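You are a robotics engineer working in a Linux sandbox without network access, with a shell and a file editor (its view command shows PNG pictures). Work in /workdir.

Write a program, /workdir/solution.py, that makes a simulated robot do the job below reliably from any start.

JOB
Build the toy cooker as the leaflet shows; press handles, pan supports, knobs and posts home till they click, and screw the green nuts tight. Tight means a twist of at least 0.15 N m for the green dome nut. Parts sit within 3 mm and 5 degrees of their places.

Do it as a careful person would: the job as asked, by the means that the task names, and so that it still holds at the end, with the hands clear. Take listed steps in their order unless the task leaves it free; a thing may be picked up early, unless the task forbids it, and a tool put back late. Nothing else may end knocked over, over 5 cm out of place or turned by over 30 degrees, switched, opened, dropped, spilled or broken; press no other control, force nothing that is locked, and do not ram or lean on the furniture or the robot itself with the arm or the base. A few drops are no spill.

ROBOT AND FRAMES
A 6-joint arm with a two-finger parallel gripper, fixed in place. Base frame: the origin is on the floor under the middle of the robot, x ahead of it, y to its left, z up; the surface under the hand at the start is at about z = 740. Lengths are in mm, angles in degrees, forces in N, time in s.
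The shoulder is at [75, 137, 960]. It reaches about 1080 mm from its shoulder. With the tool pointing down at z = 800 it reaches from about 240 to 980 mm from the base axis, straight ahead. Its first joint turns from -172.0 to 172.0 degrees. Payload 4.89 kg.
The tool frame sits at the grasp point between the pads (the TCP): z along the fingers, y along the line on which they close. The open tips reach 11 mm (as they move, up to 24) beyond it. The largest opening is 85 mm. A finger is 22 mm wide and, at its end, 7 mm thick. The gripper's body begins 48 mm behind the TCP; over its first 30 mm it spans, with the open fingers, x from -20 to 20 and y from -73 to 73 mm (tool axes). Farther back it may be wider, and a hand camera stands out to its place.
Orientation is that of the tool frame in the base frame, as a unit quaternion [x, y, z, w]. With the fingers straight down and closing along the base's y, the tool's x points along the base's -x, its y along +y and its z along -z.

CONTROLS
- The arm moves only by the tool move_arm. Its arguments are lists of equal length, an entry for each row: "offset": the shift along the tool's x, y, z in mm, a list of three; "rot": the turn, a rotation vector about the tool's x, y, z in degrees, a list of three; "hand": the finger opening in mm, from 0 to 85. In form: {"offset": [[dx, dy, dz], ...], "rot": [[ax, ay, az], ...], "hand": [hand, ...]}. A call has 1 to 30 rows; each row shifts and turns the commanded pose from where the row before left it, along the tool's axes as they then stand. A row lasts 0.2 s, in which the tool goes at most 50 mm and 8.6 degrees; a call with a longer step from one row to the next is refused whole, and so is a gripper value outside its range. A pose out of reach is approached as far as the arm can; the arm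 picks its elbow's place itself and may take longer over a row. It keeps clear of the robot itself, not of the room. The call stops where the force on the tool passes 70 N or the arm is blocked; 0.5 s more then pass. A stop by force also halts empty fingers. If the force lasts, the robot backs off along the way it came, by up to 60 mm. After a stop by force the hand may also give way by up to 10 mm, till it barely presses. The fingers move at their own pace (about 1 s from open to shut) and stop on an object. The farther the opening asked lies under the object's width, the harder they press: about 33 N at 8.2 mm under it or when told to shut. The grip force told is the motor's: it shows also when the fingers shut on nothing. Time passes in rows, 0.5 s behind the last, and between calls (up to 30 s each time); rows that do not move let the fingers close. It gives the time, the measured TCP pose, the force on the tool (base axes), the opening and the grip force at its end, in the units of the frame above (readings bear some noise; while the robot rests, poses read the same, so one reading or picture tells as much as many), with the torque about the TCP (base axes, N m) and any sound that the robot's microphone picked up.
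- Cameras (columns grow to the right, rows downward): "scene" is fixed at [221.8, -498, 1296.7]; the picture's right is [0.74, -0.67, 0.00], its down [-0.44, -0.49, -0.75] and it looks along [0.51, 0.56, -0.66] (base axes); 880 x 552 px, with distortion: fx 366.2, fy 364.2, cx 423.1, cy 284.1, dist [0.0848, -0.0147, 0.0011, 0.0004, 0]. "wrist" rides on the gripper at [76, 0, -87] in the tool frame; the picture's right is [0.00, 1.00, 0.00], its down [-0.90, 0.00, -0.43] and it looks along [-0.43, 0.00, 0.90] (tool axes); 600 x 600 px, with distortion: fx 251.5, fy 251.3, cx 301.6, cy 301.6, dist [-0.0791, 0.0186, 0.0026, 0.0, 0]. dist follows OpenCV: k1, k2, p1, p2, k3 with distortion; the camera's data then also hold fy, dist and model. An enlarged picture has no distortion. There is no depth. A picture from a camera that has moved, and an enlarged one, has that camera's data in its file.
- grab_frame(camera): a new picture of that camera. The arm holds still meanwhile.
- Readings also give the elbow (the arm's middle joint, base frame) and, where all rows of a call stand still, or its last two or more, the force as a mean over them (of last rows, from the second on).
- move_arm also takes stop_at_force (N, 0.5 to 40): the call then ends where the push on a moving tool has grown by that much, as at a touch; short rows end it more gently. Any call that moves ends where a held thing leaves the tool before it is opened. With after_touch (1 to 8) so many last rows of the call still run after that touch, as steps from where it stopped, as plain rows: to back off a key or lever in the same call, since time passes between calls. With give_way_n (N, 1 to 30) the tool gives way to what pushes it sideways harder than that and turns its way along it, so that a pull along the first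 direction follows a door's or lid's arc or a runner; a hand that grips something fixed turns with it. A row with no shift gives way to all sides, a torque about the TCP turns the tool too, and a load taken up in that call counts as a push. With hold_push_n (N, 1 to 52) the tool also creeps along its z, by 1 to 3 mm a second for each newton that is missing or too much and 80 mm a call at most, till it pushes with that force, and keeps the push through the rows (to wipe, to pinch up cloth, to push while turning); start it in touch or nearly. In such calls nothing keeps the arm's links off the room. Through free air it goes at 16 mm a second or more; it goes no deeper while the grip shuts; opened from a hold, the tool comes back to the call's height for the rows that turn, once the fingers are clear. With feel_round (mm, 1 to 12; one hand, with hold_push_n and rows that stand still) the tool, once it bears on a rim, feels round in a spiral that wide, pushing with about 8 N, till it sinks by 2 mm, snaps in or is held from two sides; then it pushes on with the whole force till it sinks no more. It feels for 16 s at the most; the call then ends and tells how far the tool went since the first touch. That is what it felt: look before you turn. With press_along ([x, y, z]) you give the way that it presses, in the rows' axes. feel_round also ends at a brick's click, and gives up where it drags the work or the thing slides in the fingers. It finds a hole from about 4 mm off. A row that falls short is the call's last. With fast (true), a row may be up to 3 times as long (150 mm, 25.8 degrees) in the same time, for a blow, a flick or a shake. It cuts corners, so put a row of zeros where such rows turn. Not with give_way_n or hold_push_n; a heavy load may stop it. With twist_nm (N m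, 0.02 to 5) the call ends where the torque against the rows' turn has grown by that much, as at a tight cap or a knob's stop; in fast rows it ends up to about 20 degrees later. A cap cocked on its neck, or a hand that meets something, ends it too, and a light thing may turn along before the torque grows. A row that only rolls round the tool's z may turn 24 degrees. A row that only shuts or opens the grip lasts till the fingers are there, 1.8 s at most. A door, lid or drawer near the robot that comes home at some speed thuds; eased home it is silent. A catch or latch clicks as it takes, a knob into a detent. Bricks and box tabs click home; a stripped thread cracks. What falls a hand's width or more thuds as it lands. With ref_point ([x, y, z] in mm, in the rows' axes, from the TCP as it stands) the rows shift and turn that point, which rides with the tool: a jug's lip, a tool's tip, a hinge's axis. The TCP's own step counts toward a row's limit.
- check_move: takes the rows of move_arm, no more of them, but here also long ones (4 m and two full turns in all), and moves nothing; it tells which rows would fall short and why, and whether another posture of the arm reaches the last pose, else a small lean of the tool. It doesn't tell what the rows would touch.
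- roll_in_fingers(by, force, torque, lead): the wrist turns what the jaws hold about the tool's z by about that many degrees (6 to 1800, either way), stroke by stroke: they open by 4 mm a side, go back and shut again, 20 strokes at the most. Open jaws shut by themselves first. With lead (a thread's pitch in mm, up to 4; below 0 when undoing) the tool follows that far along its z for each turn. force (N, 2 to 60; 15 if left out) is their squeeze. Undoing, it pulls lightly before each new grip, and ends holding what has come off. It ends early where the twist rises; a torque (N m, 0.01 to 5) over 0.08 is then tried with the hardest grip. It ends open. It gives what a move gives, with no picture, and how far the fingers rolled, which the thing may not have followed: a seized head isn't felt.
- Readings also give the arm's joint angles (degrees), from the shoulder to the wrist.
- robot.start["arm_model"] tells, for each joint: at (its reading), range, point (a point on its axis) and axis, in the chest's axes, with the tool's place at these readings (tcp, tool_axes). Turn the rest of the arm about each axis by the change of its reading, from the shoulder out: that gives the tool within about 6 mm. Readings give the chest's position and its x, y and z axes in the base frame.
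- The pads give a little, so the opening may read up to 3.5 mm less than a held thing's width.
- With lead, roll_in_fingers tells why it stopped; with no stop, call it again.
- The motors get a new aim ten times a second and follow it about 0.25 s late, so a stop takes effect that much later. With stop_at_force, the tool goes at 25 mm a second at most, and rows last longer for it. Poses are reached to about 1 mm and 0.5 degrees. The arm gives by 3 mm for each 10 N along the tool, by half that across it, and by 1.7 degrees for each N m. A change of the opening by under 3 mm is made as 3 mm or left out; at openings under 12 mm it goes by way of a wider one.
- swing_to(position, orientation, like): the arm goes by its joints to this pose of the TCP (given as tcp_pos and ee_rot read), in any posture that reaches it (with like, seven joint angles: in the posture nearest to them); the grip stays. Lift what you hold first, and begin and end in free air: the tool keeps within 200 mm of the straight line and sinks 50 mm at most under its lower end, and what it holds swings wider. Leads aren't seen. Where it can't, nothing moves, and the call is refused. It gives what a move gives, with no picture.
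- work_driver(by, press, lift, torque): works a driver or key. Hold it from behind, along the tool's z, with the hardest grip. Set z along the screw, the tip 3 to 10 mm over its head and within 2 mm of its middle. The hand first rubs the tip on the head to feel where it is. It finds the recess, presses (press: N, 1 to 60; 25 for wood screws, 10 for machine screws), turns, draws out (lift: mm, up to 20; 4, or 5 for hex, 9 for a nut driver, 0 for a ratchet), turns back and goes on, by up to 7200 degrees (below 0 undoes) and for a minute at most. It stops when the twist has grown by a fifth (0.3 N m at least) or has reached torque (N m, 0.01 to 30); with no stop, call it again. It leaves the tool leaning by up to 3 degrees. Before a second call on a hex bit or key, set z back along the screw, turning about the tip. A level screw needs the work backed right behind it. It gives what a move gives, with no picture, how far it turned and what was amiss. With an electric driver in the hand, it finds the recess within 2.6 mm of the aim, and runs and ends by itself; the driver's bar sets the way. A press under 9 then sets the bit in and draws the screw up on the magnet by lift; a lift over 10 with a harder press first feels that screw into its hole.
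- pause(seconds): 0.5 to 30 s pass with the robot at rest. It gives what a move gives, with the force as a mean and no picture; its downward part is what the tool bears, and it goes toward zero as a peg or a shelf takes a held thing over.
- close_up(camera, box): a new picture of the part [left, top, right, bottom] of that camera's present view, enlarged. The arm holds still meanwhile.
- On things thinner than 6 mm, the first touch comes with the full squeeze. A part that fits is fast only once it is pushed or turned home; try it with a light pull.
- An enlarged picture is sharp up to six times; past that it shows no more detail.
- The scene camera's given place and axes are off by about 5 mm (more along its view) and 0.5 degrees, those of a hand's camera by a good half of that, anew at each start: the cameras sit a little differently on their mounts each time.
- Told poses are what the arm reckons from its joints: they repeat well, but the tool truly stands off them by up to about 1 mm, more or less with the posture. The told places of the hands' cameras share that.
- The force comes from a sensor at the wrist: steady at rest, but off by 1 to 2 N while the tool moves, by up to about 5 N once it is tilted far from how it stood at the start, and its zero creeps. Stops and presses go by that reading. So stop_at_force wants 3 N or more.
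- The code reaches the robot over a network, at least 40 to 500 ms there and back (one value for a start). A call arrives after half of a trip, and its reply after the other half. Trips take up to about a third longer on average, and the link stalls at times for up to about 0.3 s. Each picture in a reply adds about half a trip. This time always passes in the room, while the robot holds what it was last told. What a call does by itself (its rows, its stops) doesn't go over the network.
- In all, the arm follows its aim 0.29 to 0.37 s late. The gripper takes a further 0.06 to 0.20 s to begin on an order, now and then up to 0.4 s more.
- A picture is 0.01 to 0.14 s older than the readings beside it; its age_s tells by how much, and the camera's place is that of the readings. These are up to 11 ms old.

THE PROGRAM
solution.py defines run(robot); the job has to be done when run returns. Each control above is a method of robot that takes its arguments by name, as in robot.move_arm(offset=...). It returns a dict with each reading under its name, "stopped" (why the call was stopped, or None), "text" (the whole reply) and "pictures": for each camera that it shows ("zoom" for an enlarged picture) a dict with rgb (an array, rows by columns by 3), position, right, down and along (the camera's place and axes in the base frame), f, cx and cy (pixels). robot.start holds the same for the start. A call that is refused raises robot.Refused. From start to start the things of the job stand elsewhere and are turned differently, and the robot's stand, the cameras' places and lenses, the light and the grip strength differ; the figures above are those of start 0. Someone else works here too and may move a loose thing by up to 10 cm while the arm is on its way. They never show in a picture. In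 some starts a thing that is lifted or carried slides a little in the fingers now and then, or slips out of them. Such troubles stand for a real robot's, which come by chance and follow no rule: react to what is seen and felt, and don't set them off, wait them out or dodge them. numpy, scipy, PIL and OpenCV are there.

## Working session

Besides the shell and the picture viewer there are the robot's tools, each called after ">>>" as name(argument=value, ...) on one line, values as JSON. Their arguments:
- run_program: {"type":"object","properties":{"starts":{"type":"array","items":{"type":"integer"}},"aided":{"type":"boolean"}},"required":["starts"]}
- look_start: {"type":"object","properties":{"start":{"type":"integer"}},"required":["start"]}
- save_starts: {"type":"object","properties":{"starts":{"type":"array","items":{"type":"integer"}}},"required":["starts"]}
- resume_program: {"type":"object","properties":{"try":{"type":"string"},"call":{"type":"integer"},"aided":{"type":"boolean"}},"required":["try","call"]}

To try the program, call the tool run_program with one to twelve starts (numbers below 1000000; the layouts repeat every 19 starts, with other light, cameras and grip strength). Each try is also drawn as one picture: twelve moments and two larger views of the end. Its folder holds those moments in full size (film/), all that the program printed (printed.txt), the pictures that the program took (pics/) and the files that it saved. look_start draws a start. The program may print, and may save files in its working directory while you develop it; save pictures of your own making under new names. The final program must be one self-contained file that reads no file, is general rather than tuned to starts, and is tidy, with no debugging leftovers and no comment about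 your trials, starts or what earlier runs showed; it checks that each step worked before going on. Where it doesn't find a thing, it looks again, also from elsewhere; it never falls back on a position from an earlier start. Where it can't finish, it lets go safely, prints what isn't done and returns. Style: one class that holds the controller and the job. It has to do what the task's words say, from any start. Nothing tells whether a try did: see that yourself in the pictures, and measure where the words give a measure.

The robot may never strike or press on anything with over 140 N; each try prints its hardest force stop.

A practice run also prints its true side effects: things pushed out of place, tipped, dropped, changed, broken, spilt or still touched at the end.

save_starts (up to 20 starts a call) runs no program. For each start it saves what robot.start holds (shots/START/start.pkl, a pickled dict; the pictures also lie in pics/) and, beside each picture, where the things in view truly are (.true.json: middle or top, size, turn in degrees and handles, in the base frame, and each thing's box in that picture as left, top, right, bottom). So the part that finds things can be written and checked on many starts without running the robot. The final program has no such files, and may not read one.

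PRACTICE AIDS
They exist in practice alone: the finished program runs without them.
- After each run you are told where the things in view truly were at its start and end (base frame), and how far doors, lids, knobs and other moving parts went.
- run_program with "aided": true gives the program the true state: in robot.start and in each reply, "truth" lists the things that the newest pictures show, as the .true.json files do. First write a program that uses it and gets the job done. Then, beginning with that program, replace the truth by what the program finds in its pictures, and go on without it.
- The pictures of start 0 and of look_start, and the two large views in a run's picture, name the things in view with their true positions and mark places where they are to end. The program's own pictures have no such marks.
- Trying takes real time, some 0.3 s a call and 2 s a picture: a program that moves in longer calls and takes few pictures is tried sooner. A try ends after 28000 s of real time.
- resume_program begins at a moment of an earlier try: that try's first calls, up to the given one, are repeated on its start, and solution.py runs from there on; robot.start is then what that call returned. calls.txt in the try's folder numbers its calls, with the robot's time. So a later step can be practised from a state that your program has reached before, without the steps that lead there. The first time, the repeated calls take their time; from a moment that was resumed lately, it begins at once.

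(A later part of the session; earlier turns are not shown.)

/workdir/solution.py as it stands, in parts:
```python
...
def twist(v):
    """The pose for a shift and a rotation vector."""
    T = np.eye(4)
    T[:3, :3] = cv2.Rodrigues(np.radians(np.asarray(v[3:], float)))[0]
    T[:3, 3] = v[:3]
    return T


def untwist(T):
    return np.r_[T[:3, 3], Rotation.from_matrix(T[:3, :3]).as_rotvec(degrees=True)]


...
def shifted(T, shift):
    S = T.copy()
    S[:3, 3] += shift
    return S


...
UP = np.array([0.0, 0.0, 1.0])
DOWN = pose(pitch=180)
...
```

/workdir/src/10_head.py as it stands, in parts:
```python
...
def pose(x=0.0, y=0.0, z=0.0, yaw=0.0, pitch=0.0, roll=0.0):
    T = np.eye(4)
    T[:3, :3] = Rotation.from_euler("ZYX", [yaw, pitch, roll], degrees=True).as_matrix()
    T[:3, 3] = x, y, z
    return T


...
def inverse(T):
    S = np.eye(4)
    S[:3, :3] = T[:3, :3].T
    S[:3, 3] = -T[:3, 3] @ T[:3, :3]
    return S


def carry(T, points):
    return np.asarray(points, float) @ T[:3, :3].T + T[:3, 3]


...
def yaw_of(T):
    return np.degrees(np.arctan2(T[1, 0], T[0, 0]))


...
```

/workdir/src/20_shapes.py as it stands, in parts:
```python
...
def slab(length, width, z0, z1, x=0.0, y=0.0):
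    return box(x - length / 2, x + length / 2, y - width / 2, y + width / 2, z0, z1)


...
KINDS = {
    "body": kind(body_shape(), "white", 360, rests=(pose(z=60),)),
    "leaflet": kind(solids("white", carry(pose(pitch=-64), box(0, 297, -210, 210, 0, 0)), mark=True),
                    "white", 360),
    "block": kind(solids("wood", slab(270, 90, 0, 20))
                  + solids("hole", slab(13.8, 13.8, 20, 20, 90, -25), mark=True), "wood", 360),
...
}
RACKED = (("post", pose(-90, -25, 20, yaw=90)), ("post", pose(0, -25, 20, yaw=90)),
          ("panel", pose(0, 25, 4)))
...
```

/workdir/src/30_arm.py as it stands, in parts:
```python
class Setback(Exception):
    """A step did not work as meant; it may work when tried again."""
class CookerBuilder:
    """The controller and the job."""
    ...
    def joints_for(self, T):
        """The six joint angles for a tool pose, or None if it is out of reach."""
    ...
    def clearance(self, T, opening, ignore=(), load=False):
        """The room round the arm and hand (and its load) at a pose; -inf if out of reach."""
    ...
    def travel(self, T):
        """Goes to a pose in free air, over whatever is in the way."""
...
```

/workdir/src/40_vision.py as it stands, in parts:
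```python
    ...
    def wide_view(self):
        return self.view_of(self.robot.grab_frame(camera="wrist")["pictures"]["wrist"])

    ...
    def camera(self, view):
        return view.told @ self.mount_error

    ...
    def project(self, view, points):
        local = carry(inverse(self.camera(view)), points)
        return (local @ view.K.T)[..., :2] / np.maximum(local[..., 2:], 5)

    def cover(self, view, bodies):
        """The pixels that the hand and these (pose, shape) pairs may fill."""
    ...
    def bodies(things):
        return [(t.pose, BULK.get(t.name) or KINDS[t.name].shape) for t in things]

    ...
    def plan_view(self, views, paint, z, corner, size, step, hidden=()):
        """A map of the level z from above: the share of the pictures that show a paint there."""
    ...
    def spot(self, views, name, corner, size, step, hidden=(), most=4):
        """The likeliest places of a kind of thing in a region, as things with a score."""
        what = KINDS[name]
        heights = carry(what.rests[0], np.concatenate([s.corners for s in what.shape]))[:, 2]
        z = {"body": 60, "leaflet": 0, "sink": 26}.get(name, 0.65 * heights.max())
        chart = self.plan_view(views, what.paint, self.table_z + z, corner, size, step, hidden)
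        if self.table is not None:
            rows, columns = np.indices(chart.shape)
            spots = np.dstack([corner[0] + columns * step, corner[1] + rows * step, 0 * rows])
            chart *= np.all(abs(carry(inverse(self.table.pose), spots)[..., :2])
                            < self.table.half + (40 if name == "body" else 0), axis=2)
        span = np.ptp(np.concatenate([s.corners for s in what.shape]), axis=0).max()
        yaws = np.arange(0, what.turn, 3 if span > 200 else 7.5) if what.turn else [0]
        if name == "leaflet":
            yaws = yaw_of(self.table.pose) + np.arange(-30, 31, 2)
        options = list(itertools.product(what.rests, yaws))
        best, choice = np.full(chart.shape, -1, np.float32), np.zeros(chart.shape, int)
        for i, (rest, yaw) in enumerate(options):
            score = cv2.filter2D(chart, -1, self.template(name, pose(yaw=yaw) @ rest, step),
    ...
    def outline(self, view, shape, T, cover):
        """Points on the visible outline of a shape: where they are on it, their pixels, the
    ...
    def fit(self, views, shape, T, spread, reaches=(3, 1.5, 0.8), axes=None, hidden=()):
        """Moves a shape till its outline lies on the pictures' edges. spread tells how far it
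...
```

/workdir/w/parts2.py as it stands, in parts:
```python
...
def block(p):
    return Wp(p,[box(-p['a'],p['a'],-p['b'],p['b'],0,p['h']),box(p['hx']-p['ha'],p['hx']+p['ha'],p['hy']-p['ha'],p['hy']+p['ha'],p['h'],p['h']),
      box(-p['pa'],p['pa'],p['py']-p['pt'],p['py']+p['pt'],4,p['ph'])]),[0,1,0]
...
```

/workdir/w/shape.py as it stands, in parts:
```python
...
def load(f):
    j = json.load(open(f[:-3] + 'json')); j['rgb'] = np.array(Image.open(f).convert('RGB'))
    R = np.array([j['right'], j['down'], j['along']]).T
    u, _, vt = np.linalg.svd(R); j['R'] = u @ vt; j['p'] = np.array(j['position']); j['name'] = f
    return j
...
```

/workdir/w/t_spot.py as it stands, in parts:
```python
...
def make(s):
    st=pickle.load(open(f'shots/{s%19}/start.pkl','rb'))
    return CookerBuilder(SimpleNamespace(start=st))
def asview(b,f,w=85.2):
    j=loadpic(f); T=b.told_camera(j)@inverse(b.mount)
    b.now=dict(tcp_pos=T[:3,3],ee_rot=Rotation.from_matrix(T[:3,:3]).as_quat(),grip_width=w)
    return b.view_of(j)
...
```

View /workdir/w/a.png

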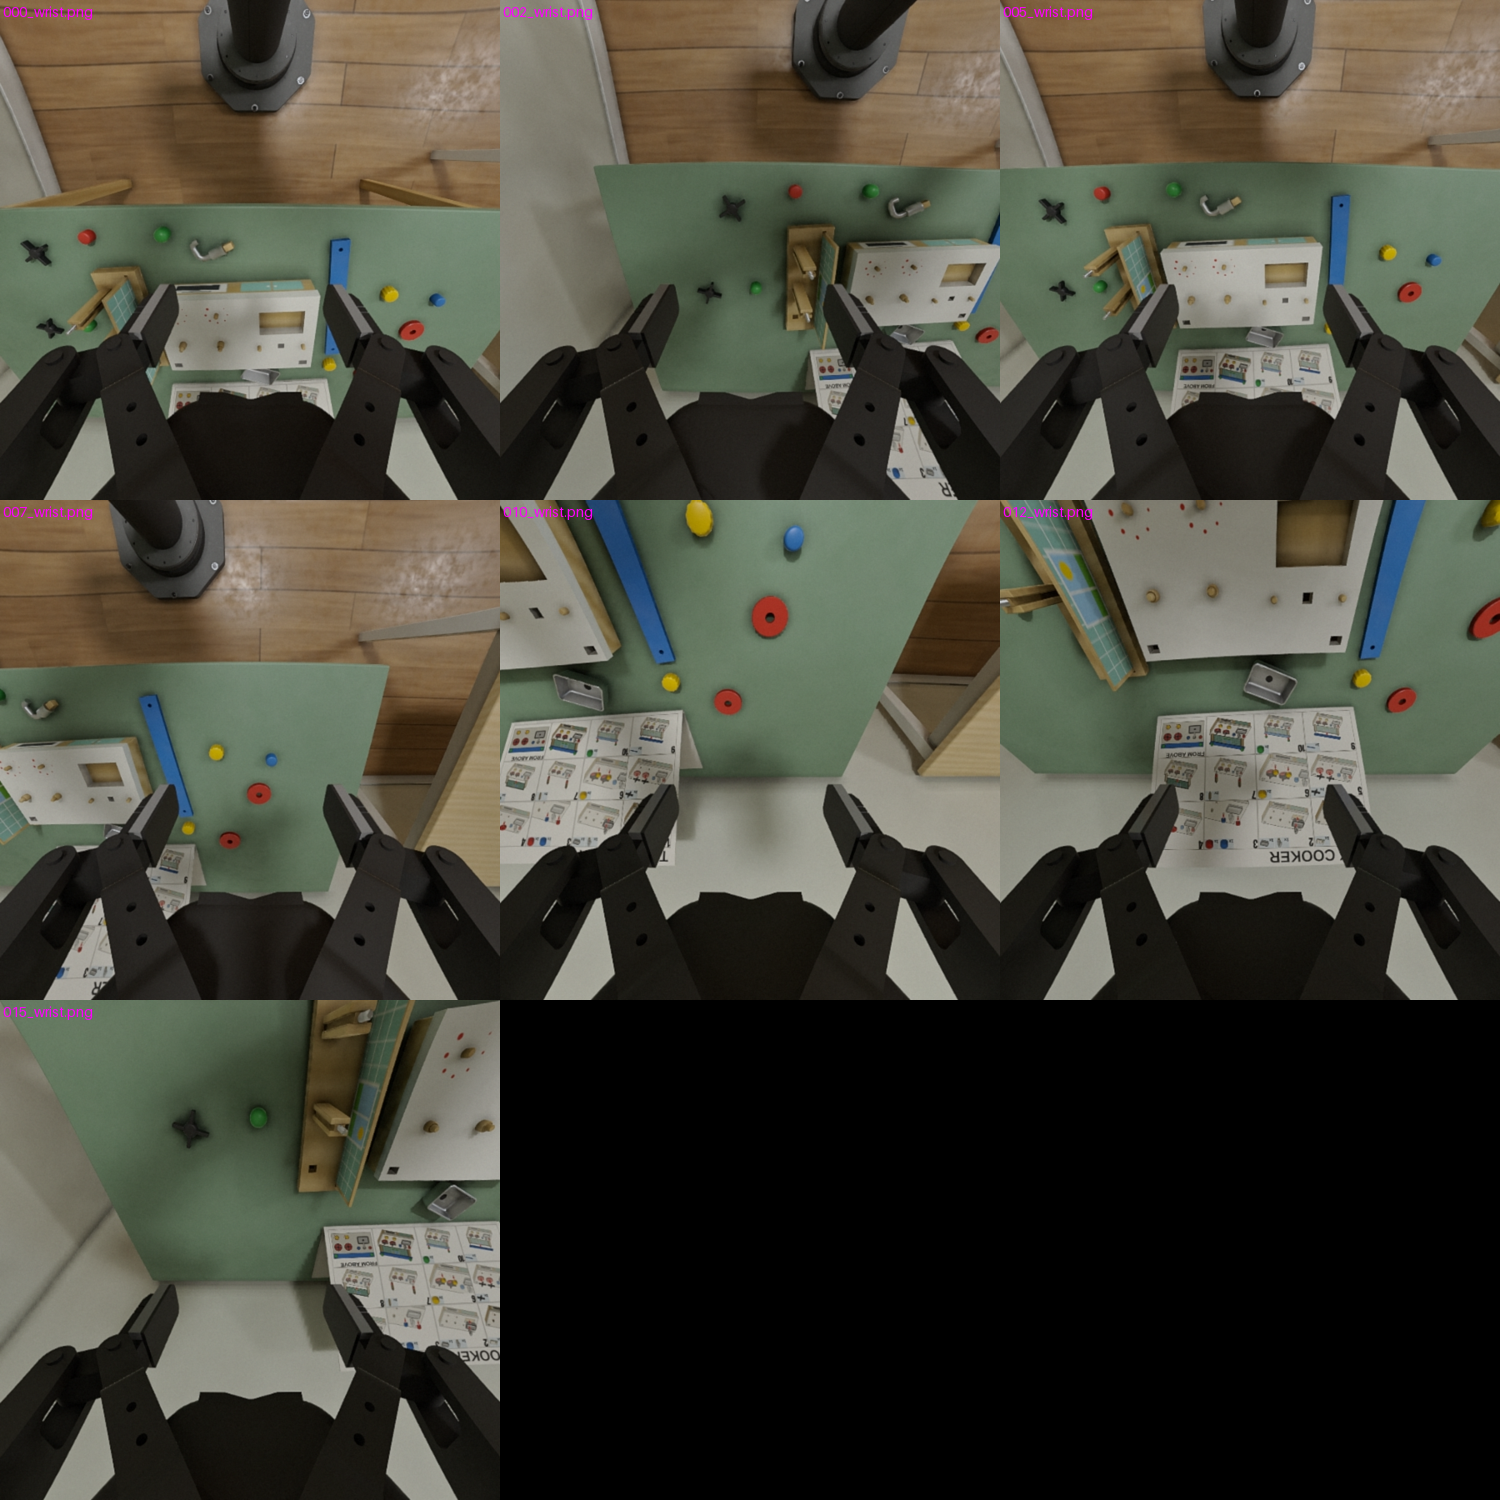

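```bash
cd /workdir; cat > src/50_survey.py <<'EOF'

    # ----------------------------------------------------------------------------------- survey

    def find(self, name):
        return next((t for t in self.things if t.name == name), None)

    def learn_table(self, views):
        """Takes the table's colour, the commonest ahead of the robot, and its outline."""
        x, y = np.meshgrid(np.arange(520, 940, 8.0), np.arange(-560, 480, 8.0))
        grid = np.c_[x.ravel(), y.ravel(), np.full(x.size, self.table_z)]
        tints = []
        for view in views:
            uv = self.project(view, grid).astype(int)
            uv = uv[np.all((uv >= 0) & (uv < view.rgb.shape[0]), axis=1)]
            tints.append(view.tint[uv[:, 1], uv[:, 0]][~self.cover(view, ())[uv[:, 1], uv[:, 0]]])
        tints = np.concatenate(tints)
        colour = np.median(tints, axis=0)
        for radius in (0.2, 0.15, 0.1, 0.1, 0.07, 0.07):
            colour = np.median(tints[np.linalg.norm((tints - colour)[:, :2], axis=1) < radius], axis=0)
        self.table_colour = colour.astype(np.float32)
        for view in views:
            view.tint = view.tint - self.table_colour
        corner, step = np.array([150.0, -1000.0]), 6.0
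        chart = self.plan_view(views, "table", self.table_z, corner, (1300, 2000), step)
        labels, _ = ndimage.label(ndimage.binary_opening(chart > 0.5, iterations=2))
        sizes = np.bincount(labels.ravel())
        sizes[0] = 0
        rows, columns = np.nonzero(sizes[labels] > 0.15 * sizes.max())
        spots = corner + step * np.c_[columns, rows]
        middle, size, angle = cv2.minAreaRect(spots.astype(np.float32))
        turns = round(angle / 90)
        self.table = SimpleNamespace(pose=pose(*middle, self.table_z, angle - 90 * turns),
                                     half=np.roll(size, turns) / 2)

    def table_region(self):
        corners = carry(self.table.pose, slab(*(2 * self.table.half + 60), 0, 0))[:, :2]
        return corners.min(0), np.ptp(corners, axis=0)

    def settle(self, thing, views, reaches, rise=0.0):
        """Fits a thing that lies or stands on the table to the pictures."""
        what = KINDS[thing.name]
        others = [t for t in self.things if t is not thing]
        spread = [reaches[0], reaches[0], rise, 0, 0, 8 if what.turn else 0]
        thing.pose, thing.share = self.fit(views, what.shape, thing.pose, spread, reaches,
                                           hidden=self.bodies(others))

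    def chart_things(self, views, names):
        """Adds the things of these kinds that the pictures show and that are not yet known."""
        corner, size = self.table_region()
        for name in names:
            what = KINDS[name]
            missing = what.count - sum(t.name == name for t in self.things)
            step = 4.0 if name in ("body", "leaflet", "block", "rail") else 2.0
            found = self.spot(views, name, corner, size, step, self.bodies(self.things), missing + 2)
            for thing in found:
                self.settle(thing, views, (8, 4, 2), 4.0 if name == "body" else 0.0)
            found.sort(key=lambda t: -t.score - t.share)
            self.debug(name, [(t.pose[:3, 3].round(), round(yaw_of(t.pose)), round(t.score, 2), round(t.share, 2)) for t in found])
            self.things += found[:missing]
            if name == "block" and found:
                self.things += [SimpleNamespace(name=part, pose=found[0].pose @ place, rest=place,
                                                built=False, score=1.0) for part, place in RACKED]
EOF
cat > w/t_survey.py <<'EOF'
exec(open('w/t_spot.py').read().split("if __name__")[0])
CookerBuilder.debug=lambda s,*a: print(*a)
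NM={'toy cooker body':'body','toy sink':'sink','toy spout':'spout','toy hob ring':'ring','tiled back panel':'panel','blue top rail':'rail','red tap handle':'red handle','blue tap handle':'blue handle','toy pan support':'support','toy cooker knob':'knob','grooved post':'post','green dome nut':'nut'}
def draw(b,v,things=None):
    im=np.clip(v.rgb,0,255).astype(np.uint8).copy()
    for t in (things or b.things):
        for s in KINDS[t.name].shape:
            c=carry(t.pose,s.corners)
            if (carry(inverse(b.camera(v)),c)[:,2]<5).any(): continue
            h=cv2.convexHull(np.round(b.project(v,c)*8).astype(np.int32)); cv2.polylines(im,[h],True,(255,0,255),1,cv2.LINE_AA,3)
    return im
if __name__=='__main__':
  for s in map(int,sys.argv[2:]):
    d=f'runs/{sys.argv[1]}_start{s}'; b=make(s); t0=time.time()
    views=[asview(b,f) for f in sorted(glob.glob(d+'/pics/*wrist.png'))[1:7]]
    b.learn_table(views); print('==',s,b.table_colour,b.table.pose[:3,3],yaw_of(b.table.pose),b.table.half,time.time()-t0)
    b.chart_things(views,['body','leaflet','block','rail','ring','sink','support','spout','knob','red handle','blue handle','nut']); print(time.time()-t0)
    for t in pickle.load(open(d+'/truth.pkl','rb')):
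        n=NM.get(t['name'])
        if not n: print(t); continue
        c=[x for x in b.things if x.name==n]
        def ctr(x):
            p=np.concatenate([q.corners for q in KINDS[n].shape]); return carry(x.pose,(p.min(0)+p.max(0))/2)
        x=min(c,key=lambda x:np.linalg.norm(ctr(x)[:2]-t['centre'][:2]),default=None)
        if x is None: print('MISSING',n); continue
        e=ctr(x)[:2]-t['centre'][:2]; tu=KINDS[n].turn; dy=(yaw_of(x.pose)-t['yaw']+tu/2)%tu-tu/2 if tu and n!='spout' else 0
        if np.abs(e).max()>6 or abs(dy)>4: print('  BAD',n,e,dy,t['centre'])
    Image.fromarray(np.vstack([np.hstack([draw(b,v) for v in views[i:i+3]]) for i in (0,3)])).save('w/a.png')
EOF
python3 w/t_survey.py 009 3
```

```text
== 3 [-0.15 -0.2   4.65] [825. -52. 740.] 0.0 [345. 648.] 0.34592318534851074
body [(array([720., -47., 801.]), -87, 0.81, np.float64(0.74)), (array([ 721., -164.,  802.]), 91, 0.49, np.float64(0.1)), (array([1102., -582.,  800.]), -90, 0.52, np.float64(0.05))]
leaflet [(array([955., -27., 740.]), 4, 0.84, np.float64(0.75)), (array([ 965., -195.,  740.]), 3, 0.48, np.float64(0.33)), (array([944., 142., 740.]), 3, 0.51, np.float64(0.28))]
block [(array([ 731., -275.,  740.]), -177, 0.62, np.float64(0.51)), (array([ 622., -281.,  740.]), -177, 0.35, np.float64(0.22)), (array([ 839., -271.,  740.]), 2, 0.32, np.float64(0.2))]
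rail [(array([685., 157., 740.]), 7, 0.68, np.float64(0.96)), (array([807., 173., 740.]), 7, 0.42, np.float64(0.57)), (array([566., 142., 740.]), 7, 0.42, np.float64(0.43))]
ring [(array([765., 357., 740.]), 0, 0.8, np.float64(0.97)), (array([921., 280., 740.]), 0, 0.77, np.float64(0.99)), (array([ 546., -325.,  740.]), 0, 0.17, np.float64(0.14)), (array([ 511., -318.,  740.]), 0, 0.17, np.float64(0.13))]
sink [(array([880.,   1., 740.]), 67, 0.78, np.float64(0.61)), (array([1128.,  566.,  740.]), 0, 0.43, 0.0), (array([1128., -670.,  740.]), 0, 0.42, 0.0)]
support [(array([ 562., -440.,  740.]), 31, 0.67, np.float64(0.84)), (array([ 762., -499.,  740.]), 73, 0.69, np.float64(0.79)), (array([1166.,  298.,  740.]), 0, 0.2, 0.0), (array([1168.,  198.,  740.]), 0, 0.18, 0.0)]
spout [(array([550., -65., 751.]), 58, 0.7, np.float64(0.65)), (array([1160.,  534.,  751.]), 144, 0.58, 0.0), (array([1160., -638.,  751.]), 36, 0.56, 0.0)]
knob [(array([656., 265., 740.]), 0, 0.86, np.float64(0.93)), (array([873., 176., 740.]), 0, 0.82, np.float64(0.96))]
red handle [(array([ 528., -320.,  740.]), 0, 0.81, np.float64(0.97))]
blue handle [(array([674., 381., 740.]), 0, 0.77, np.float64(0.94))]
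nut [(array([ 745., -391.,  740.]), 0, 0.84, np.float64(0.92)), (array([ 524., -175.,  740.]), 0, 0.82, np.float64(0.81))]
7.0376505851745605
  BAD panel [  1.37 -51.8 ] -0.6081570987835505 [731.0, -248.0, 788.0]
  BAD post [-4.59 48.11] -0.6081570987835505 [734.0, -298.0, 807.0]
  BAD post [84.41 54.11] -0.6081570987835505 [645.0, -304.0, 807.0]
```

View /workdir/w/a.png

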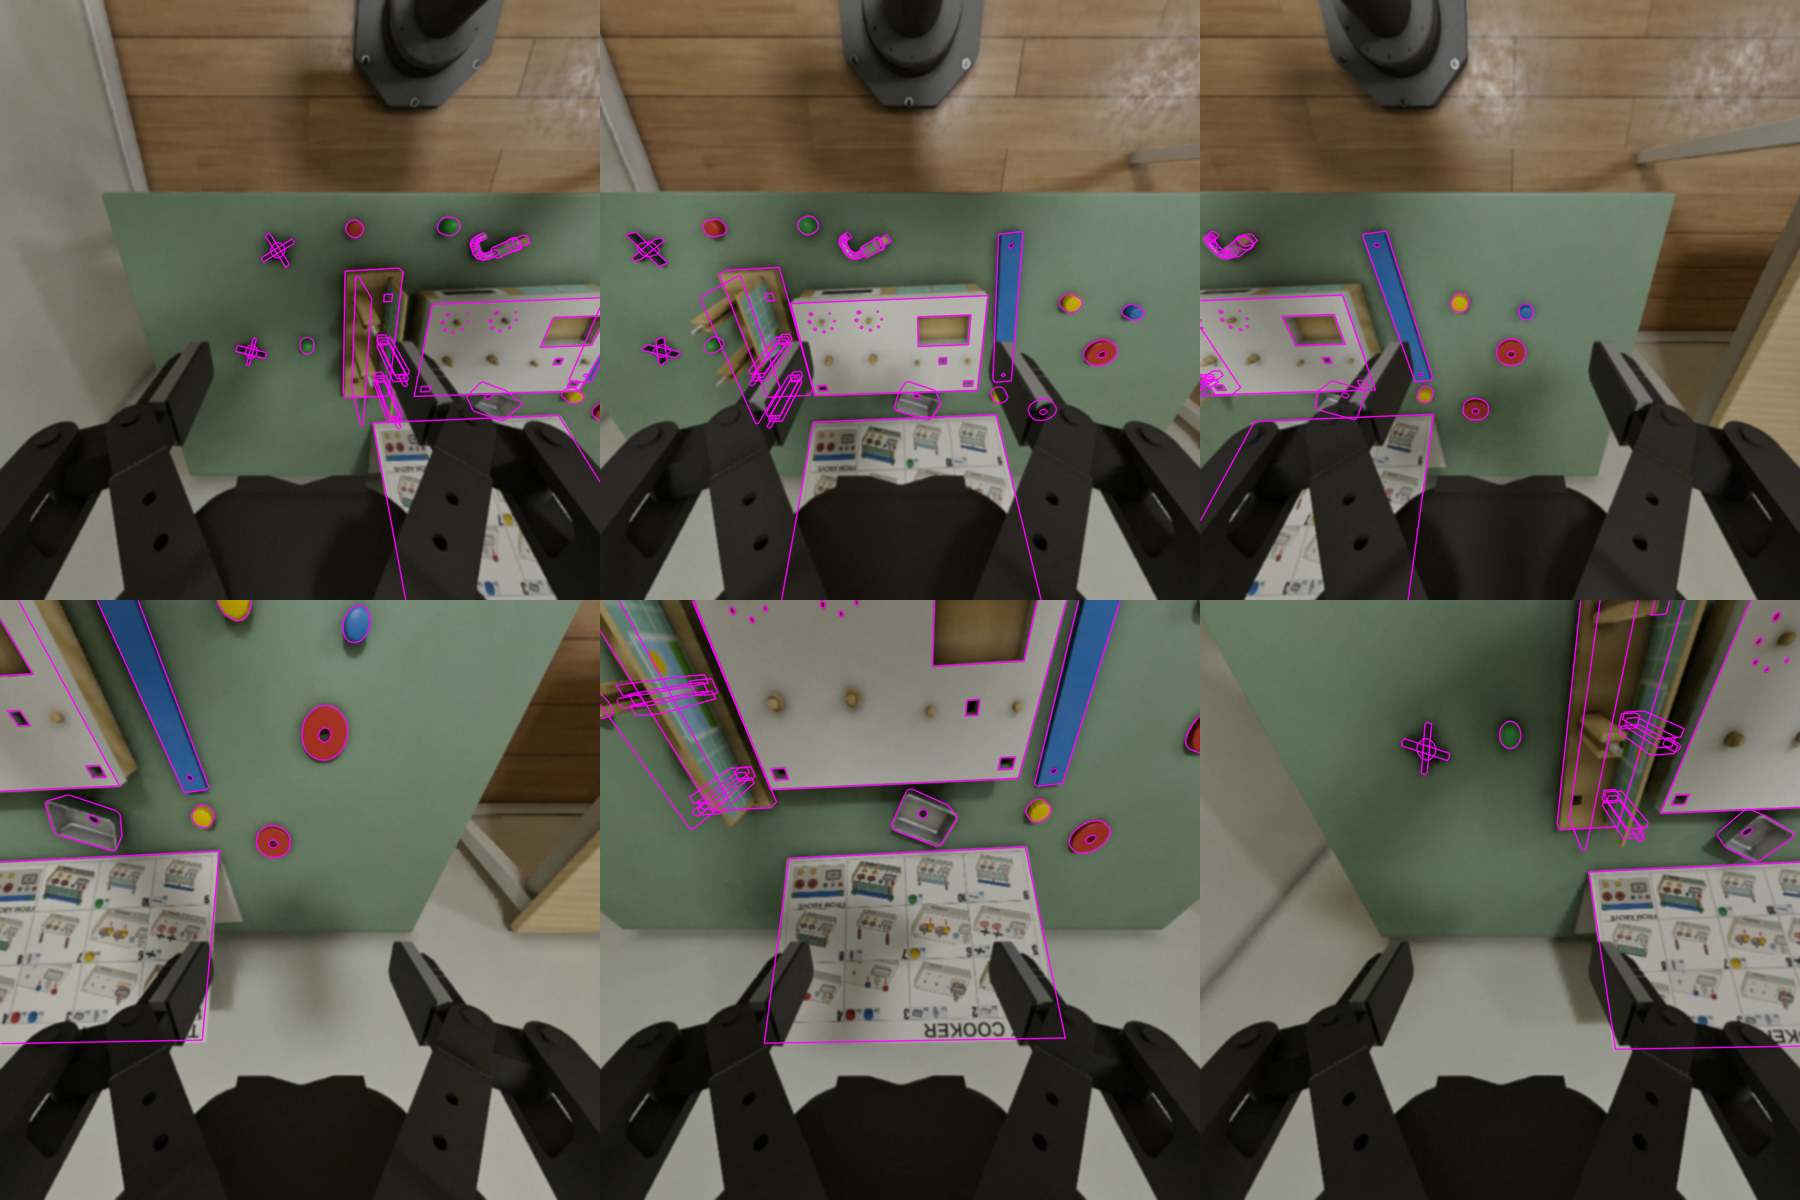

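```bash
cd /workdir; python3 - <<'EOF'
s=open('src/50_survey.py').read()
a=s.index('    def chart_things')
s=s[:a]+'''    def settle_rack(self, block, views):
        """Tells which way round the rack stands by the posts and the panel in it."""
        shape = KINDS["block"].shape + [
            SimpleNamespace(corners=carry(place, s.corners), paint=s.paint, mark=False)
            for name, place in RACKED for s in KINDS[name].shape]
        fits = [self.fit(views, shape, block.pose @ pose(yaw=yaw), [8, 8, 0, 0, 0, 5], (8, 4, 2),
                         hidden=self.bodies(self.things)) for yaw in (0, 180)]
        self.debug([f[1] for f in fits])
        block.pose, block.share = max(fits, key=lambda f: f[1])

    def chart_things(self, views, names):
        """Adds the things of these kinds that the pictures show and that are not yet known."""
        corner, size = self.table_region()
        for name in names:
            what = KINDS[name]
            missing = what.count - sum(t.name == name for t in self.things)
            step = 4.0 if name in ("body", "leaflet", "block", "rail") else 2.0
            found = self.spot(views, name, corner, size, step, self.bodies(self.things), missing + 2)
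            found = [t for t in found if t.score > 0.6 * found[0].score]
            for thing in found:
                if name == "block":
                    self.settle_rack(thing, views)
                else:
                    self.settle(thing, views, (8, 4, 2), 4.0 if name == "body" else 0.0)
            found.sort(key=lambda t: -t.score - t.share)
            self.debug(name, [(t.pose[:3, 3].round().tolist(), round(yaw_of(t.pose)), round(t.score, 2), round(float(t.share), 2)) for t in found])
            self.things += found[:missing]
            if name == "block" and found:
                self.things += [SimpleNamespace(name=part, pose=found[0].pose @ place, rest=place,
                                                built=False, score=1.0) for part, place in RACKED]
'''
open('src/50_survey.py','w').write(s)
s=open('src/40_vision.py').read()
s=s.replace('(40 if name == "body" else 0)','(40 if name in ("body", "leaflet") else -12)')
open('src/40_vision.py','w').write(s)
EOF
python3 w/t_survey.py 009 0 1 2 3 4 5 6 7 8 9 | cut -c1-200
```

```text
== 0 [-0.09 -0.3   4.81] [ 780. -103.  740.] 0.0 [348. 645.] 0.33923840522766113
body [([678.0, -80.0, 800.0], -170, 0.83, 0.63)]
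leaflet [([915.0, -72.0, 740.0], 1, 0.86, 0.64), ([912.0, 103.0, 740.0], 1, 0.53, 0.28)]
[np.float64(0.46958637469586373), np.float64(0.8834498834498834)]
block [([601.0, -312.0, 740.0], -8, 0.6, 0.88)]
rail [([714.0, 101.0, 740.0], 8, 0.67, 0.82), ([835.0, 117.0, 740.0], 7, 0.42, 0.51), ([595.0, 86.0, 740.0], 8, 0.41, 0.46)]
ring [([528.0, 231.0, 740.0], 0, 0.79, 0.92), ([875.0, 399.0, 740.0], 0, 0.77, 0.93)]
sink [([743.0, 263.0, 740.0], 0, 0.81, 0.6)]
support [([771.0, -547.0, 740.0], 51, 0.75, 0.82), ([675.0, -482.0, 740.0], 69, 0.69, 0.77)]
spout [([547.0, -407.0, 751.0], -22, 0.78, 0.79), ([478.0, -390.0, 751.0], -6, 0.48, 0.2), ([492.0, -434.0, 751.0], 76, 0.47, 0.0)]
knob [([530.0, 316.0, 740.0], 0, 0.85, 0.94), ([828.0, 322.0, 740.0], 0, 0.85, 0.89)]
red handle [([583.0, -540.0, 740.0], 0, 0.84, 1.0)]
blue handle [([705.0, 174.0, 740.0], 0, 0.79, 0.89)]
nut [([609.0, -428.0, 740.0], 0, 0.86, 0.96), ([837.0, -364.0, 740.0], 0, 0.84, 0.85)]
7.426198720932007
== 1 [-0.12 -0.21  4.91] [828.  -1. 740.] 0.0 [348. 645.] 0.32805442810058594
body [([658.0, 30.0, 801.0], 60, 0.83, 0.56)]
leaflet [([948.0, 37.0, 740.0], -4, 0.87, 0.73), ([961.0, 205.0, 740.0], -4, 0.53, 0.3)]
[np.float64(0.37568058076225047), np.float64(0.8272552783109405)]
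block [([744.0, -225.0, 740.0], -4, 0.65, 0.83)]
rail [([810.0, 501.0, 740.0], 169, 0.67, 0.96), ([690.0, 524.0, 740.0], 169, 0.42, 0.62), ([930.0, 478.0, 740.0], 169, 0.43, 0.48)]
ring [([699.0, 361.0, 740.0], 0, 0.79, 0.92), ([874.0, 167.0, 740.0], 0, 0.77, 0.93)]
sink [([741.0, 262.0, 740.0], 5, 0.81, 0.54)]
support [([922.0, -341.0, 740.0], 47, 0.68, 0.93), ([664.0, -347.0, 740.0], 67, 0.67, 0.56)]
spout [([740.0, -511.0, 751.0], 126, 0.66, 0.57), ([798.0, -552.0, 751.0], 166, 0.47, 0.28), ([798.0, -514.0, 751.0], -126, 0.42, 0.13)]
knob [([931.0, 285.0, 740.0], 0, 0.81, 1.0), ([548.0, 373.0, 740.0], 0, 0.8, 0.97)]
red handle [([550.0, -449.0, 740.0], 0, 0.8, 0.93)]
blue handle [([858.0, 403.0, 740.0], 0, 0.84, 0.91)]
nut [([687.0, -445.0, 740.0], 0, 0.83, 0.78), ([800.0, -453.0, 740.0], 0, 0.86, 0.65)]
6.95614767074585
== 2 [-0.16 -0.19  4.8 ] [678.  -1. 740.] 0.0 [348. 645.] 0.2788102626800537
body [([590.0, 19.0, 802.0], -90, 0.83, 0.56), ([590.0, -100.0, 801.0], 90, 0.53, 0.14)]
leaflet [([768.0, 33.0, 740.0], -2, 0.77, 0.37), ([1025.0, -468.0, 740.0], 0, 0.53, 0.42), ([773.0, 201.0, 740.0], -2, 0.52, 0.2)]
[np.float64(0.35149863760217986), np.float64(0.5858585858585859)]
block [([562.0, -236.0, 740.0], 1, 0.63, 0.59)]
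rail [([549.0, 230.0, 740.0], 171, 0.7, 0.71), ([433.0, 248.0, 740.0], 171, 0.43, 0.29)]
ring [([659.0, 539.0, 740.0], 0, 0.78, 0.85), ([419.0, -27.0, 740.0], 0, 0.8, 0.71)]
sink [([605.0, 428.0, 740.0], 60, 0.82, 0.61)]
support [([760.0, -290.0, 740.0], 24, 0.7, 0.71), ([394.0, -129.0, 740.0], 68, 0.64, 0.47)]
spout [([504.0, -411.0, 751.0], 111, 0.68, 0.62), ([550.0, -464.0, 751.0], 151, 0.49, 0.26), ([564.0, -436.0, 751.0], -156, 0.46, 0.0)]
knob [([503.0, 334.0, 740.0], 0, 0.79, 0.73), ([424.0, 60.0, 740.0], 0, 0.83, 0.58)]
red handle [([653.0, -390.0, 740.0], 0, 0.79, 0.72)]
blue handle [([637.0, 313.0, 740.0], 0, 0.84, 0.81)]
nut [([779.0, -388.0, 740.0], 0, 0.86, 0.79), ([761.0, -458.0, 740.0], 0, 0.85, 0.73)]
7.02430534362793
== 3 [-0.15 -0.2   4.65] [825. -52. 740.] 0.0 [345. 648.] 0.3050363063812256
body [([720.0, -47.0, 801.0], -87, 0.81, 0.74), ([721.0, -164.0, 802.0], 91, 0.49, 0.1), ([1102.0, -582.0, 800.0], -90, 0.52, 0.05)]
leaflet [([955.0, -27.0, 740.0], 4, 0.84, 0.75), ([944.0, 142.0, 740.0], 3, 0.51, 0.28)]
[np.float64(0.3888888888888889), np.float64(0.6932989690721649)]
block [([731.0, -275.0, 740.0], 3, 0.62, 0.69)]
rail [([685.0, 157.0, 740.0], 7, 0.68, 0.96), ([807.0, 173.0, 740.0], 7, 0.42, 0.57), ([566.0, 142.0, 740.0], 7, 0.42, 0.43)]
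ring [([765.0, 357.0, 740.0], 0, 0.8, 0.97), ([921.0, 280.0, 740.0], 0, 0.77, 0.99)]
sink [([880.0, 1.0, 740.0], 67, 0.78, 0.61)]
support [([562.0, -440.0, 740.0], 31, 0.67, 0.84), ([762.0, -499.0, 740.0], 73, 0.69, 0.79)]
spout [([550.0, -65.0, 751.0], 58, 0.7, 0.65), ([534.0, -133.0, 751.0], 99, 0.49, 0.21), ([564.0, -128.0, 751.0], 151, 0.46, 0.19)]
knob [([656.0, 265.0, 740.0], 0, 0.86, 0.93), ([873.0, 176.0, 740.0], 0, 0.82, 0.96)]
red handle [([528.0, -320.0, 740.0], 0, 0.81, 0.97)]
blue handle [([674.0, 381.0, 740.0], 0, 0.77, 0.94)]
nut [([745.0, -391.0, 740.0], 0, 0.84, 0.89), ([524.0, -175.0, 740.0], 0, 0.82, 0.81)]
7.107607126235962
== 4 [-0.09 -0.24  4.85] [825.   2. 740.] 0.0 [345. 648.] 0.2575037479400635
body [([704.0, 19.0, 802.0], -91, 0.81, 0.38), ([702.0, -101.0, 801.0], 89, 0.51, 0.11), ([1101.0, -528.0, 800.0], -90, 0.51, 0.05)]
leaflet [([946.0, -4.0, 740.0], 1, 0.87, 0.43), ([943.0, 164.0, 740.0], 1, 0.54, 0.16)]
[np.float64(0.3286573146292585), np.float64(0.5237154150197628)]
block [([732.0, -267.0, 740.0], -13, 0.69, 0.52)]
rail [([734.0, 208.0, 740.0], 1, 0.66, 0.61), ([857.0, 210.0, 740.0], 1, 0.41, 0.4), ([614.0, 206.0, 740.0], 1, 0.42, 0.31)]
ring [([912.0, 300.0, 740.0], 0, 0.77, 0.81), ([656.0, 346.0, 740.0], 0, 0.77, 0.59)]
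sink [([751.0, 359.0, 740.0], 58, 0.83, 0.65)]
support [([535.0, -273.0, 740.0], 83, 0.74, 0.67), ([619.0, -421.0, 740.0], 21, 0.72, 0.57)]
spout [([894.0, -33.0, 751.0], -48, 0.83, 0.51)]
knob [([582.0, 373.0, 740.0], 0, 0.85, 0.79), ([558.0, 5.0, 740.0], 0, 0.85, 0.58)]
red handle [([522.0, -366.0, 740.0], 0, 0.79, 0.59)]
blue handle [([751.0, 492.0, 740.0], 0, 0.82, 0.64)]
nut [([689.0, -507.0, 740.0], 0, 0.85, 0.75), ([852.0, -102.0, 740.0], 0, 0.82, 0.5)]
6.496012926101685
  BAD nut [-7.5   2.76] 0 [860.0, -105.0, 752.0]
== 5 [-0.18 -0.23  4.77] [771.  -7. 740.] 0.0 [345. 645.] 0.36731743812561035
body [([661.0, -30.0, 798.0], 18, 0.78, 0.47), ([1000.0, 579.0, 800.0], -9, 0.49, 0.01)]
leaflet [([886.0, 96.0, 740.0], -7, 0.88, 0.56), ([907.0, 261.0, 740.0], -7, 0.54, 0.26)]
[np.float64(0.4276315789473684), np.float64(0.8198757763975155)]
block [([648.0, -261.0, 740.0], 4, 0.61, 0.82)]
rail [([627.0, 200.0, 740.0], -1, 0.63, 0.97), ([747.0, 197.0, 740.0], -2, 0.4, 0.55), ([508.0, 202.0, 740.0], 178, 0.4, 0.41)]
ring [([657.0, 326.0, 740.0], 0, 0.79, 0.72), ([664.0, 452.0, 740.0], 0, 0.79, 0.61)]
sink [([768.0, 312.0, 740.0], 142, 0.84, 0.49)]
support [([749.0, -523.0, 740.0], 52, 0.74, 0.64), ([572.0, -366.0, 740.0], 0, 0.69, 0.62)]
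spout [([621.0, -487.0, 751.0], -62, 0.85, 0.62), ([577.0, -429.0, 751.0], -43, 0.52, 0.24)]
knob [([524.0, 138.0, 740.0], 0, 0.84, 0.91), ([857.0, 446.0, 740.0], 0, 0.84, 0.63)]
red handle [([709.0, -382.0, 740.0], 0, 0.82, 0.88)]
blue handle [([561.0, 326.0, 740.0], 0, 0.83, 0.86)]
nut [([688.0, -446.0, 740.0], 0, 0.81, 0.94), ([465.0, -397.0, 740.0], 0, 0.82, 0.8)]
7.1425652503967285
  BAD sink [-6.58 -4.02] 1.0041180197673611 [775.0, 316.0, 756.0]
  BAD spout [-5.29 -6.45] 0 [604.0, -466.0, 748.0]
  BAD ring [-6.05 -4.52] 0 [663.0, 331.0, 745.0]
  BAD ring [-6.57 -5.91] 0 [671.0, 458.0, 745.0]
  BAD rail [-6.81 -5.36] -0.28637100994268394 [634.0, 205.0, 745.0]
  BAD red handle [-6.26 -4.7 ] 0 [715.0, -377.0, 749.0]
  BAD blue handle [-7.24 -4.73] 0 [568.0, 331.0, 749.0]
  BAD support [-6.07 -3.51] -0.14787371977007524 [755.0, -519.0, 746.0]
  BAD knob [-8.06 -6.33] 0 [865.0, 452.0, 749.0]
  BAD post [-6.12 -4.74] -0.07494400317159489 [656.0, -281.0, 807.0]
  BAD support [-6.59 -3.9 ] 1.7804153575221449 [579.0, -362.0, 746.0]
  BAD knob [-6.11 -4.81] 0 [530.0, 143.0, 749.0]
== 6 [-0.13 -0.23  4.61] [735.  47. 740.] 0.0 [345. 645.] 0.2691230773925781
body [([602.0, 52.0, 795.0], -91, 0.83, 0.54)]
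leaflet [([867.0, 35.0, 740.0], 2, 0.86, 0.49), ([861.0, 199.0, 740.0], 2, 0.54, 0.27), ([1069.0, 508.0, 740.0], 2, 0.53, 0.0)]
[np.float64(0.3763440860215054), np.float64(0.5558194774346793)]
block [([638.0, -186.0, 740.0], 0, 0.62, 0.56)]
rail [([585.0, 271.0, 740.0], 1, 0.64, 0.62), ([704.0, 272.0, 740.0], 1, 0.42, 0.26), ([460.0, 268.0, 740.0], 1, 0.4, 0.27)]
ring [([598.0, 359.0, 740.0], 0, 0.77, 0.66), ([651.0, 481.0, 740.0], 0, 0.77, 0.64)]
sink [([702.0, 341.0, 740.0], 175, 0.83, 0.62)]
support [([586.0, -320.0, 740.0], 28, 0.67, 0.56), ([757.0, -413.0, 740.0], 2, 0.69, 0.26)]
spout [([804.0, 12.0, 751.0], -54, 0.74, 0.51), ([744.0, 18.0, 751.0], 46, 0.47, 0.2)]
knob [([497.0, 495.0, 740.0], 0, 0.85, 0.94), ([445.0, 351.0, 740.0], 0, 0.71, 0.68)]
red handle [([490.0, -308.0, 740.0], 0, 0.74, 0.58)]
blue handle [([587.0, 556.0, 740.0], 0, 0.84, 0.93)]
nut [([533.0, -414.0, 740.0], 0, 0.85, 0.59), ([434.0, 70.0, 740.0], 0, 0.72, 0.65)]
6.878939628601074
== 7 [-0.14 -0.27  4.76] [ 681. -151.  740.] 0.0 [351. 651.] 0.3125429153442383
body [([607.0, -154.0, 804.0], 106, 0.84, 0.59), ([576.0, -40.0, 802.0], -74, 0.52, 0.15)]
leaflet [([769.0, -109.0, 740.0], 3, 0.59, 0.33), ([760.0, 64.0, 740.0], 3, 0.37, 0.11), ([1021.0, 316.0, 740.0], 0, 0.39, 0.03)]
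[np.float64(0.5294117647058824), np.float64(0.5955056179775281)]
block [([514.0, -394.0, 740.0], -3, 0.8, 0.6)]
rail [([551.0, 58.0, 740.0], 1, 0.68, 0.54), ([672.0, 61.0, 740.0], 2, 0.42, 0.3), ([428.0, 56.0, 740.0], 1, 0.43, 0.21)]
ring [([525.0, 241.0, 740.0], 0, 0.79, 0.75), ([443.0, 133.0, 740.0], 0, 0.79, 0.69)]
sink [([643.0, 300.0, 740.0], 14, 0.8, 0.52)]
support [([706.0, -587.0, 740.0], 53, 0.76, 0.69), ([713.0, -477.0, 740.0], 29, 0.72, 0.53)]
spout [([880.0, -410.0, 751.0], -69, 0.78, 0.58), ([358.0, -82.0, 751.0], -136, 0.52, 0.0), ([344.0, 412.0, 751.0], 66, 0.52, 0.0)]
knob [([603.0, 166.0, 740.0], 0, 0.84, 0.65), ([416.0, -32.0, 740.0], 0, 0.72, 0.57)]
red handle [([409.0, -623.0, 740.0], 0, 0.85, 1.0)]
blue handle [([692.0, 149.0, 740.0], 0, 0.83, 0.57)]
nut [([396.0, -501.0, 740.0], 0, 0.86, 0.78), ([523.0, -498.0, 740.0], 0, 0.85, 0.0)]
6.978553295135498
== 8 [-0.14 -0.19  4.87] [ 879. -103.  740.] 0.0 [351. 645.] 0.4504671096801758
body [([773.0, -159.0, 802.0], -8, 0.82, 0.68), ([1156.0, -630.0, 799.0], -88, 0.51, 0.05)]
leaflet [([1003.0, -67.0, 740.0], -4, 0.84, 0.83), ([1015.0, 100.0, 740.0], -5, 0.52, 0.36)]
[np.float64(0.26879271070615035), np.float64(0.6197530864197531)]
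block [([776.0, -343.0, 740.0], 0, 0.66, 0.62)]
rail [([724.0, 108.0, 740.0], 171, 0.69, 0.83), ([842.0, 90.0, 740.0], 171, 0.44, 0.45), ([602.0, 126.0, 740.0], 171, 0.42, 0.44)]
ring [([864.0, 226.0, 740.0], 0, 0.79, 0.97), ([671.0, 401.0, 740.0], 0, 0.81, 0.94)]
sink [([886.0, 406.0, 740.0], 91, 0.73, 0.56)]
support [([777.0, -527.0, 740.0], -2, 0.71, 0.93), ([671.0, -619.0, 740.0], 6, 0.76, 0.83)]
spout [([955.0, -456.0, 751.0], -23, 0.8, 0.65)]
knob [([700.0, 228.0, 740.0], 0, 0.86, 0.91), ([665.0, 9.0, 740.0], 0, 0.86, 0.78)]
red handle [([590.0, -380.0, 740.0], 0, 0.82, 1.0)]
blue handle [([1047.0, 290.0, 740.0], 0, 0.73, 0.96)]
nut [([759.0, -436.0, 740.0], 0, 0.86, 0.89), ([905.0, -578.0, 740.0], 0, 0.75, 0.43)]
6.489487409591675
== 9 [-0.16 -0.16  4.96] [870.  50. 740.] 0.0 [342. 642.] 0.2802450656890869
body [([765.0, 52.0, 795.0], -90, 0.74, 0.46), ([1138.0, -475.0, 800.0], -90, 0.49, 0.03), ([1086.0, 626.0, 800.0], -3, 0.5, 0.0)]
leaflet [([997.0, 65.0, 740.0], -2, 0.87, 0.56), ([1002.0, 229.0, 740.0], -2, 0.52, 0.25)]
[np.float64(0.3420074349442379), np.float64(0.4224137931034483)]
block [([772.0, -172.0, 740.0], 6, 0.58, 0.42)]
rail [([591.0, 156.0, 740.0], 101, 0.68, 0.7), ([614.0, 38.0, 740.0], 101, 0.44, 0.37), ([568.0, 278.0, 740.0], 101, 0.42, 0.37)]
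ring [([631.0, 452.0, 740.0], 0, 0.74, 0.68), ([923.0, 173.0, 740.0], 0, 0.66, 0.42)]
sink [([801.0, 318.0, 740.0], 39, 0.83, 0.43)]
support [([944.0, -333.0, 740.0], 23, 0.6, 0.39), ([786.0, -377.0, 740.0], -1, 0.67, 0.24)]
spout [([584.0, -230.0, 751.0], -121, 0.72, 0.4), ([557.0, -184.0, 751.0], -7, 0.44, 0.17), ([578.0, -164.0, 751.0], -51, 0.47, 0.0)]
knob [([883.0, 443.0, 740.0], 0, 0.82, 0.57), ([710.0, 407.0, 740.0], 0, 0.75, 0.53)]
red handle [([710.0, -304.0, 740.0], 0, 0.7, 0.46)]
blue handle [([719.0, 258.0, 740.0], 0, 0.73, 0.42)]
nut [([568.0, -73.0, 740.0], 0, 0.75, 0.53), ([662.0, -281.0, 740.0], 0, 0.68, 0.56)]
6.463874101638794
  BAD ring [-6.06  3.45] 0 [929.0, 170.0, 745.0]
```

```bash
cd /workdir; cat >> src/50_survey.py <<'EOF'

    def tour(self, shift=0.0):
        """Pictures of the whole table, from two rows of places high over it."""
        views = []
        for x, y, lean in ((540, -400, 0), (540, -30, 0), (540, 340, 0),
                           (770, 330, 15), (770, -30, 10), (770, -400, 15)):
            self.travel(pose(x + shift, y + shift, self.table_z + 330, pitch=-lean) @ DOWN)
            views.append(self.wide_view())
        return views

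    def calibrate(self):
        """Finds how the hand camera sits on its mount, by looking at the body from all round."""
        body = self.find("body")
        heading = self.joints_for(shifted(DOWN, body.pose[:3, 3] + 150 * UP))[0]
        views = []
        for yaw, lean in zip(range(-150, 151, 60), (0, 22, -15, 22, -15, 0)):
            for share in (1, 0.5, 0):
                T = (pose(*body.pose[:3, 3], yaw=heading + yaw, pitch=180 + share * lean)
                     @ pose(x=-70, z=-150))
                if self.clearance(T, self.opening) > 30:
                    self.travel(T)
                    views.append(self.wide_view())
                    break
        shape = self.body_marks()
        marks = np.concatenate([slab(300 * k, 190 * k, 0, 0)[::2] for k in (0.3, 0.8)])
        for reaches in ((6, 3, 1.5), (1.5, 1.0)):
            fits = [self.fit([view], shape, body.pose, [6, 6, 6, 2, 2, 2], reaches,
                             hidden=self.bodies(self.racked())) for view in views]
            seen = [(view, self.project(view, carry(T, marks)))
                    for view, (T, share) in zip(views, fits) if share > 0.4]
            self.debug("calibration shares", [round(float(f[1]), 2) for f in fits])
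            if len(seen) < 3:
                raise Setback("the body is not where it was seen")

            def misfit(v):
                self.mount_error = twist(v[:6])
                points = carry(pose(*v[6:]), marks)
                return np.concatenate([(self.project(view, points) - uv).ravel() / 0.3
                                       for view, uv in seen] + [v[:6] / [3, 3, 3, 0.5, 0.5, 0.5]])

            start = np.r_[untwist(self.mount_error), body.pose[:3, 3], yaw_of(body.pose)]
            answer = least_squares(misfit, start, loss="soft_l1", f_scale=2.0).x
            rest = misfit(answer)
            body.pose = pose(*answer[6:])
            self.debug("mount", answer.round(2), "rms px", round(0.3 * float(np.std(rest[:-6])), 2))
        self.table_z = body.pose[2, 3] - body.rest[2, 3]
        return views

    def racked(self):
        return [t for t in self.things if t.name in ("post", "panel") and not t.built]

    def body_marks(self):
        return KINDS["body"].shape

    def survey(self):
        """Finds the table and the large things, calibrates the camera, then finds the parts."""
        views = self.tour()
        self.learn_table(views)
        self.chart_things(views, FIXTURES)
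        close = self.calibrate()
        self.things = [self.find("body")]
        self.chart_things(views, FIXTURES[1:] + LOOSE)
        return views + close
EOF
python3 - <<'EOF'
s=open('/workdir/src/20_shapes.py').read()
s=s.replace('RACKED = (','''FIXTURES = ("body", "leaflet", "block")
LOOSE = ("rail", "ring", "sink", "support", "spout", "knob", "red handle", "blue handle", "nut")
RACKED = (''')
open('/workdir/src/20_shapes.py','w').write(s)
EOF
cat > src/dev_tail.py <<'EOF'


import pickle, time, base64, zlib
np.set_printoptions(precision=2, suppress=True, linewidth=200)
LOG = open('log.txt', 'w')
def _debug(self, *a):
    print('[%d %.0f]' % (self.ncalls(), self.now.get('time', 0)), *a, file=LOG, flush=True)
class Counted:
    def __init__(s, robot, n=0):
        s._r = robot; s.n = n; s.start = robot.start; s.Refused = robot.Refused; s.truth = {}
        s.note(robot.start)
    def note(s, r):
        for t in r.get('truth', []) or []: s.truth[(t['name'], tuple(t['centre']))] = t
    def __getattr__(s, name):
        f = getattr(s._r, name)
        def g(**k):
            s.n += 1
            r = f(**k); s.note(r)
            print('--', s.n, name, {a: (b if a not in ('offset', 'rot', 'hand') else (len(b) if a != 'hand' else b[-1]) if a != 'offset' else np.sum(b, 0).round(1).tolist()) for a, b in k.items()}, '\n', r['text'], file=TXT, flush=True)
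            return r
        return g
TXT = open('replies.txt', 'w')
CookerBuilder.debug = _debug
CookerBuilder.ncalls = lambda s: s.robot.n
def checkpoint(b):
    pickle.dump({k: v for k, v in b.__dict__.items() if k not in ('robot', 'now', 'clouds', 'lens')}, open('state_%d.pkl' % b.robot.n, 'wb'))
CookerBuilder.checkpoint = checkpoint
EOF
cat > src/dev_run1.py <<'EOF'
def run(robot):
    b = CookerBuilder(Counted(robot))
    t0 = time.process_time()
    b.survey(); b.checkpoint()
    pickle.dump(list(b.robot.truth.values()), open('truth.pkl', 'wb'))
    print(len(b.things), 'things; cpu', round(time.process_time() - t0))
EOF
cat > w/build.sh <<'EOF'
#!/bin/bash
cd /workdir; cat src/[1-8]0_*.py src/dev_tail.py "$@" > solution.py; python3 -m py_compile solution.py && wc -l solution.py
EOF
chmod +x w/build.sh; w/build.sh src/dev_run1.py
```

```text
856 solution.py
```

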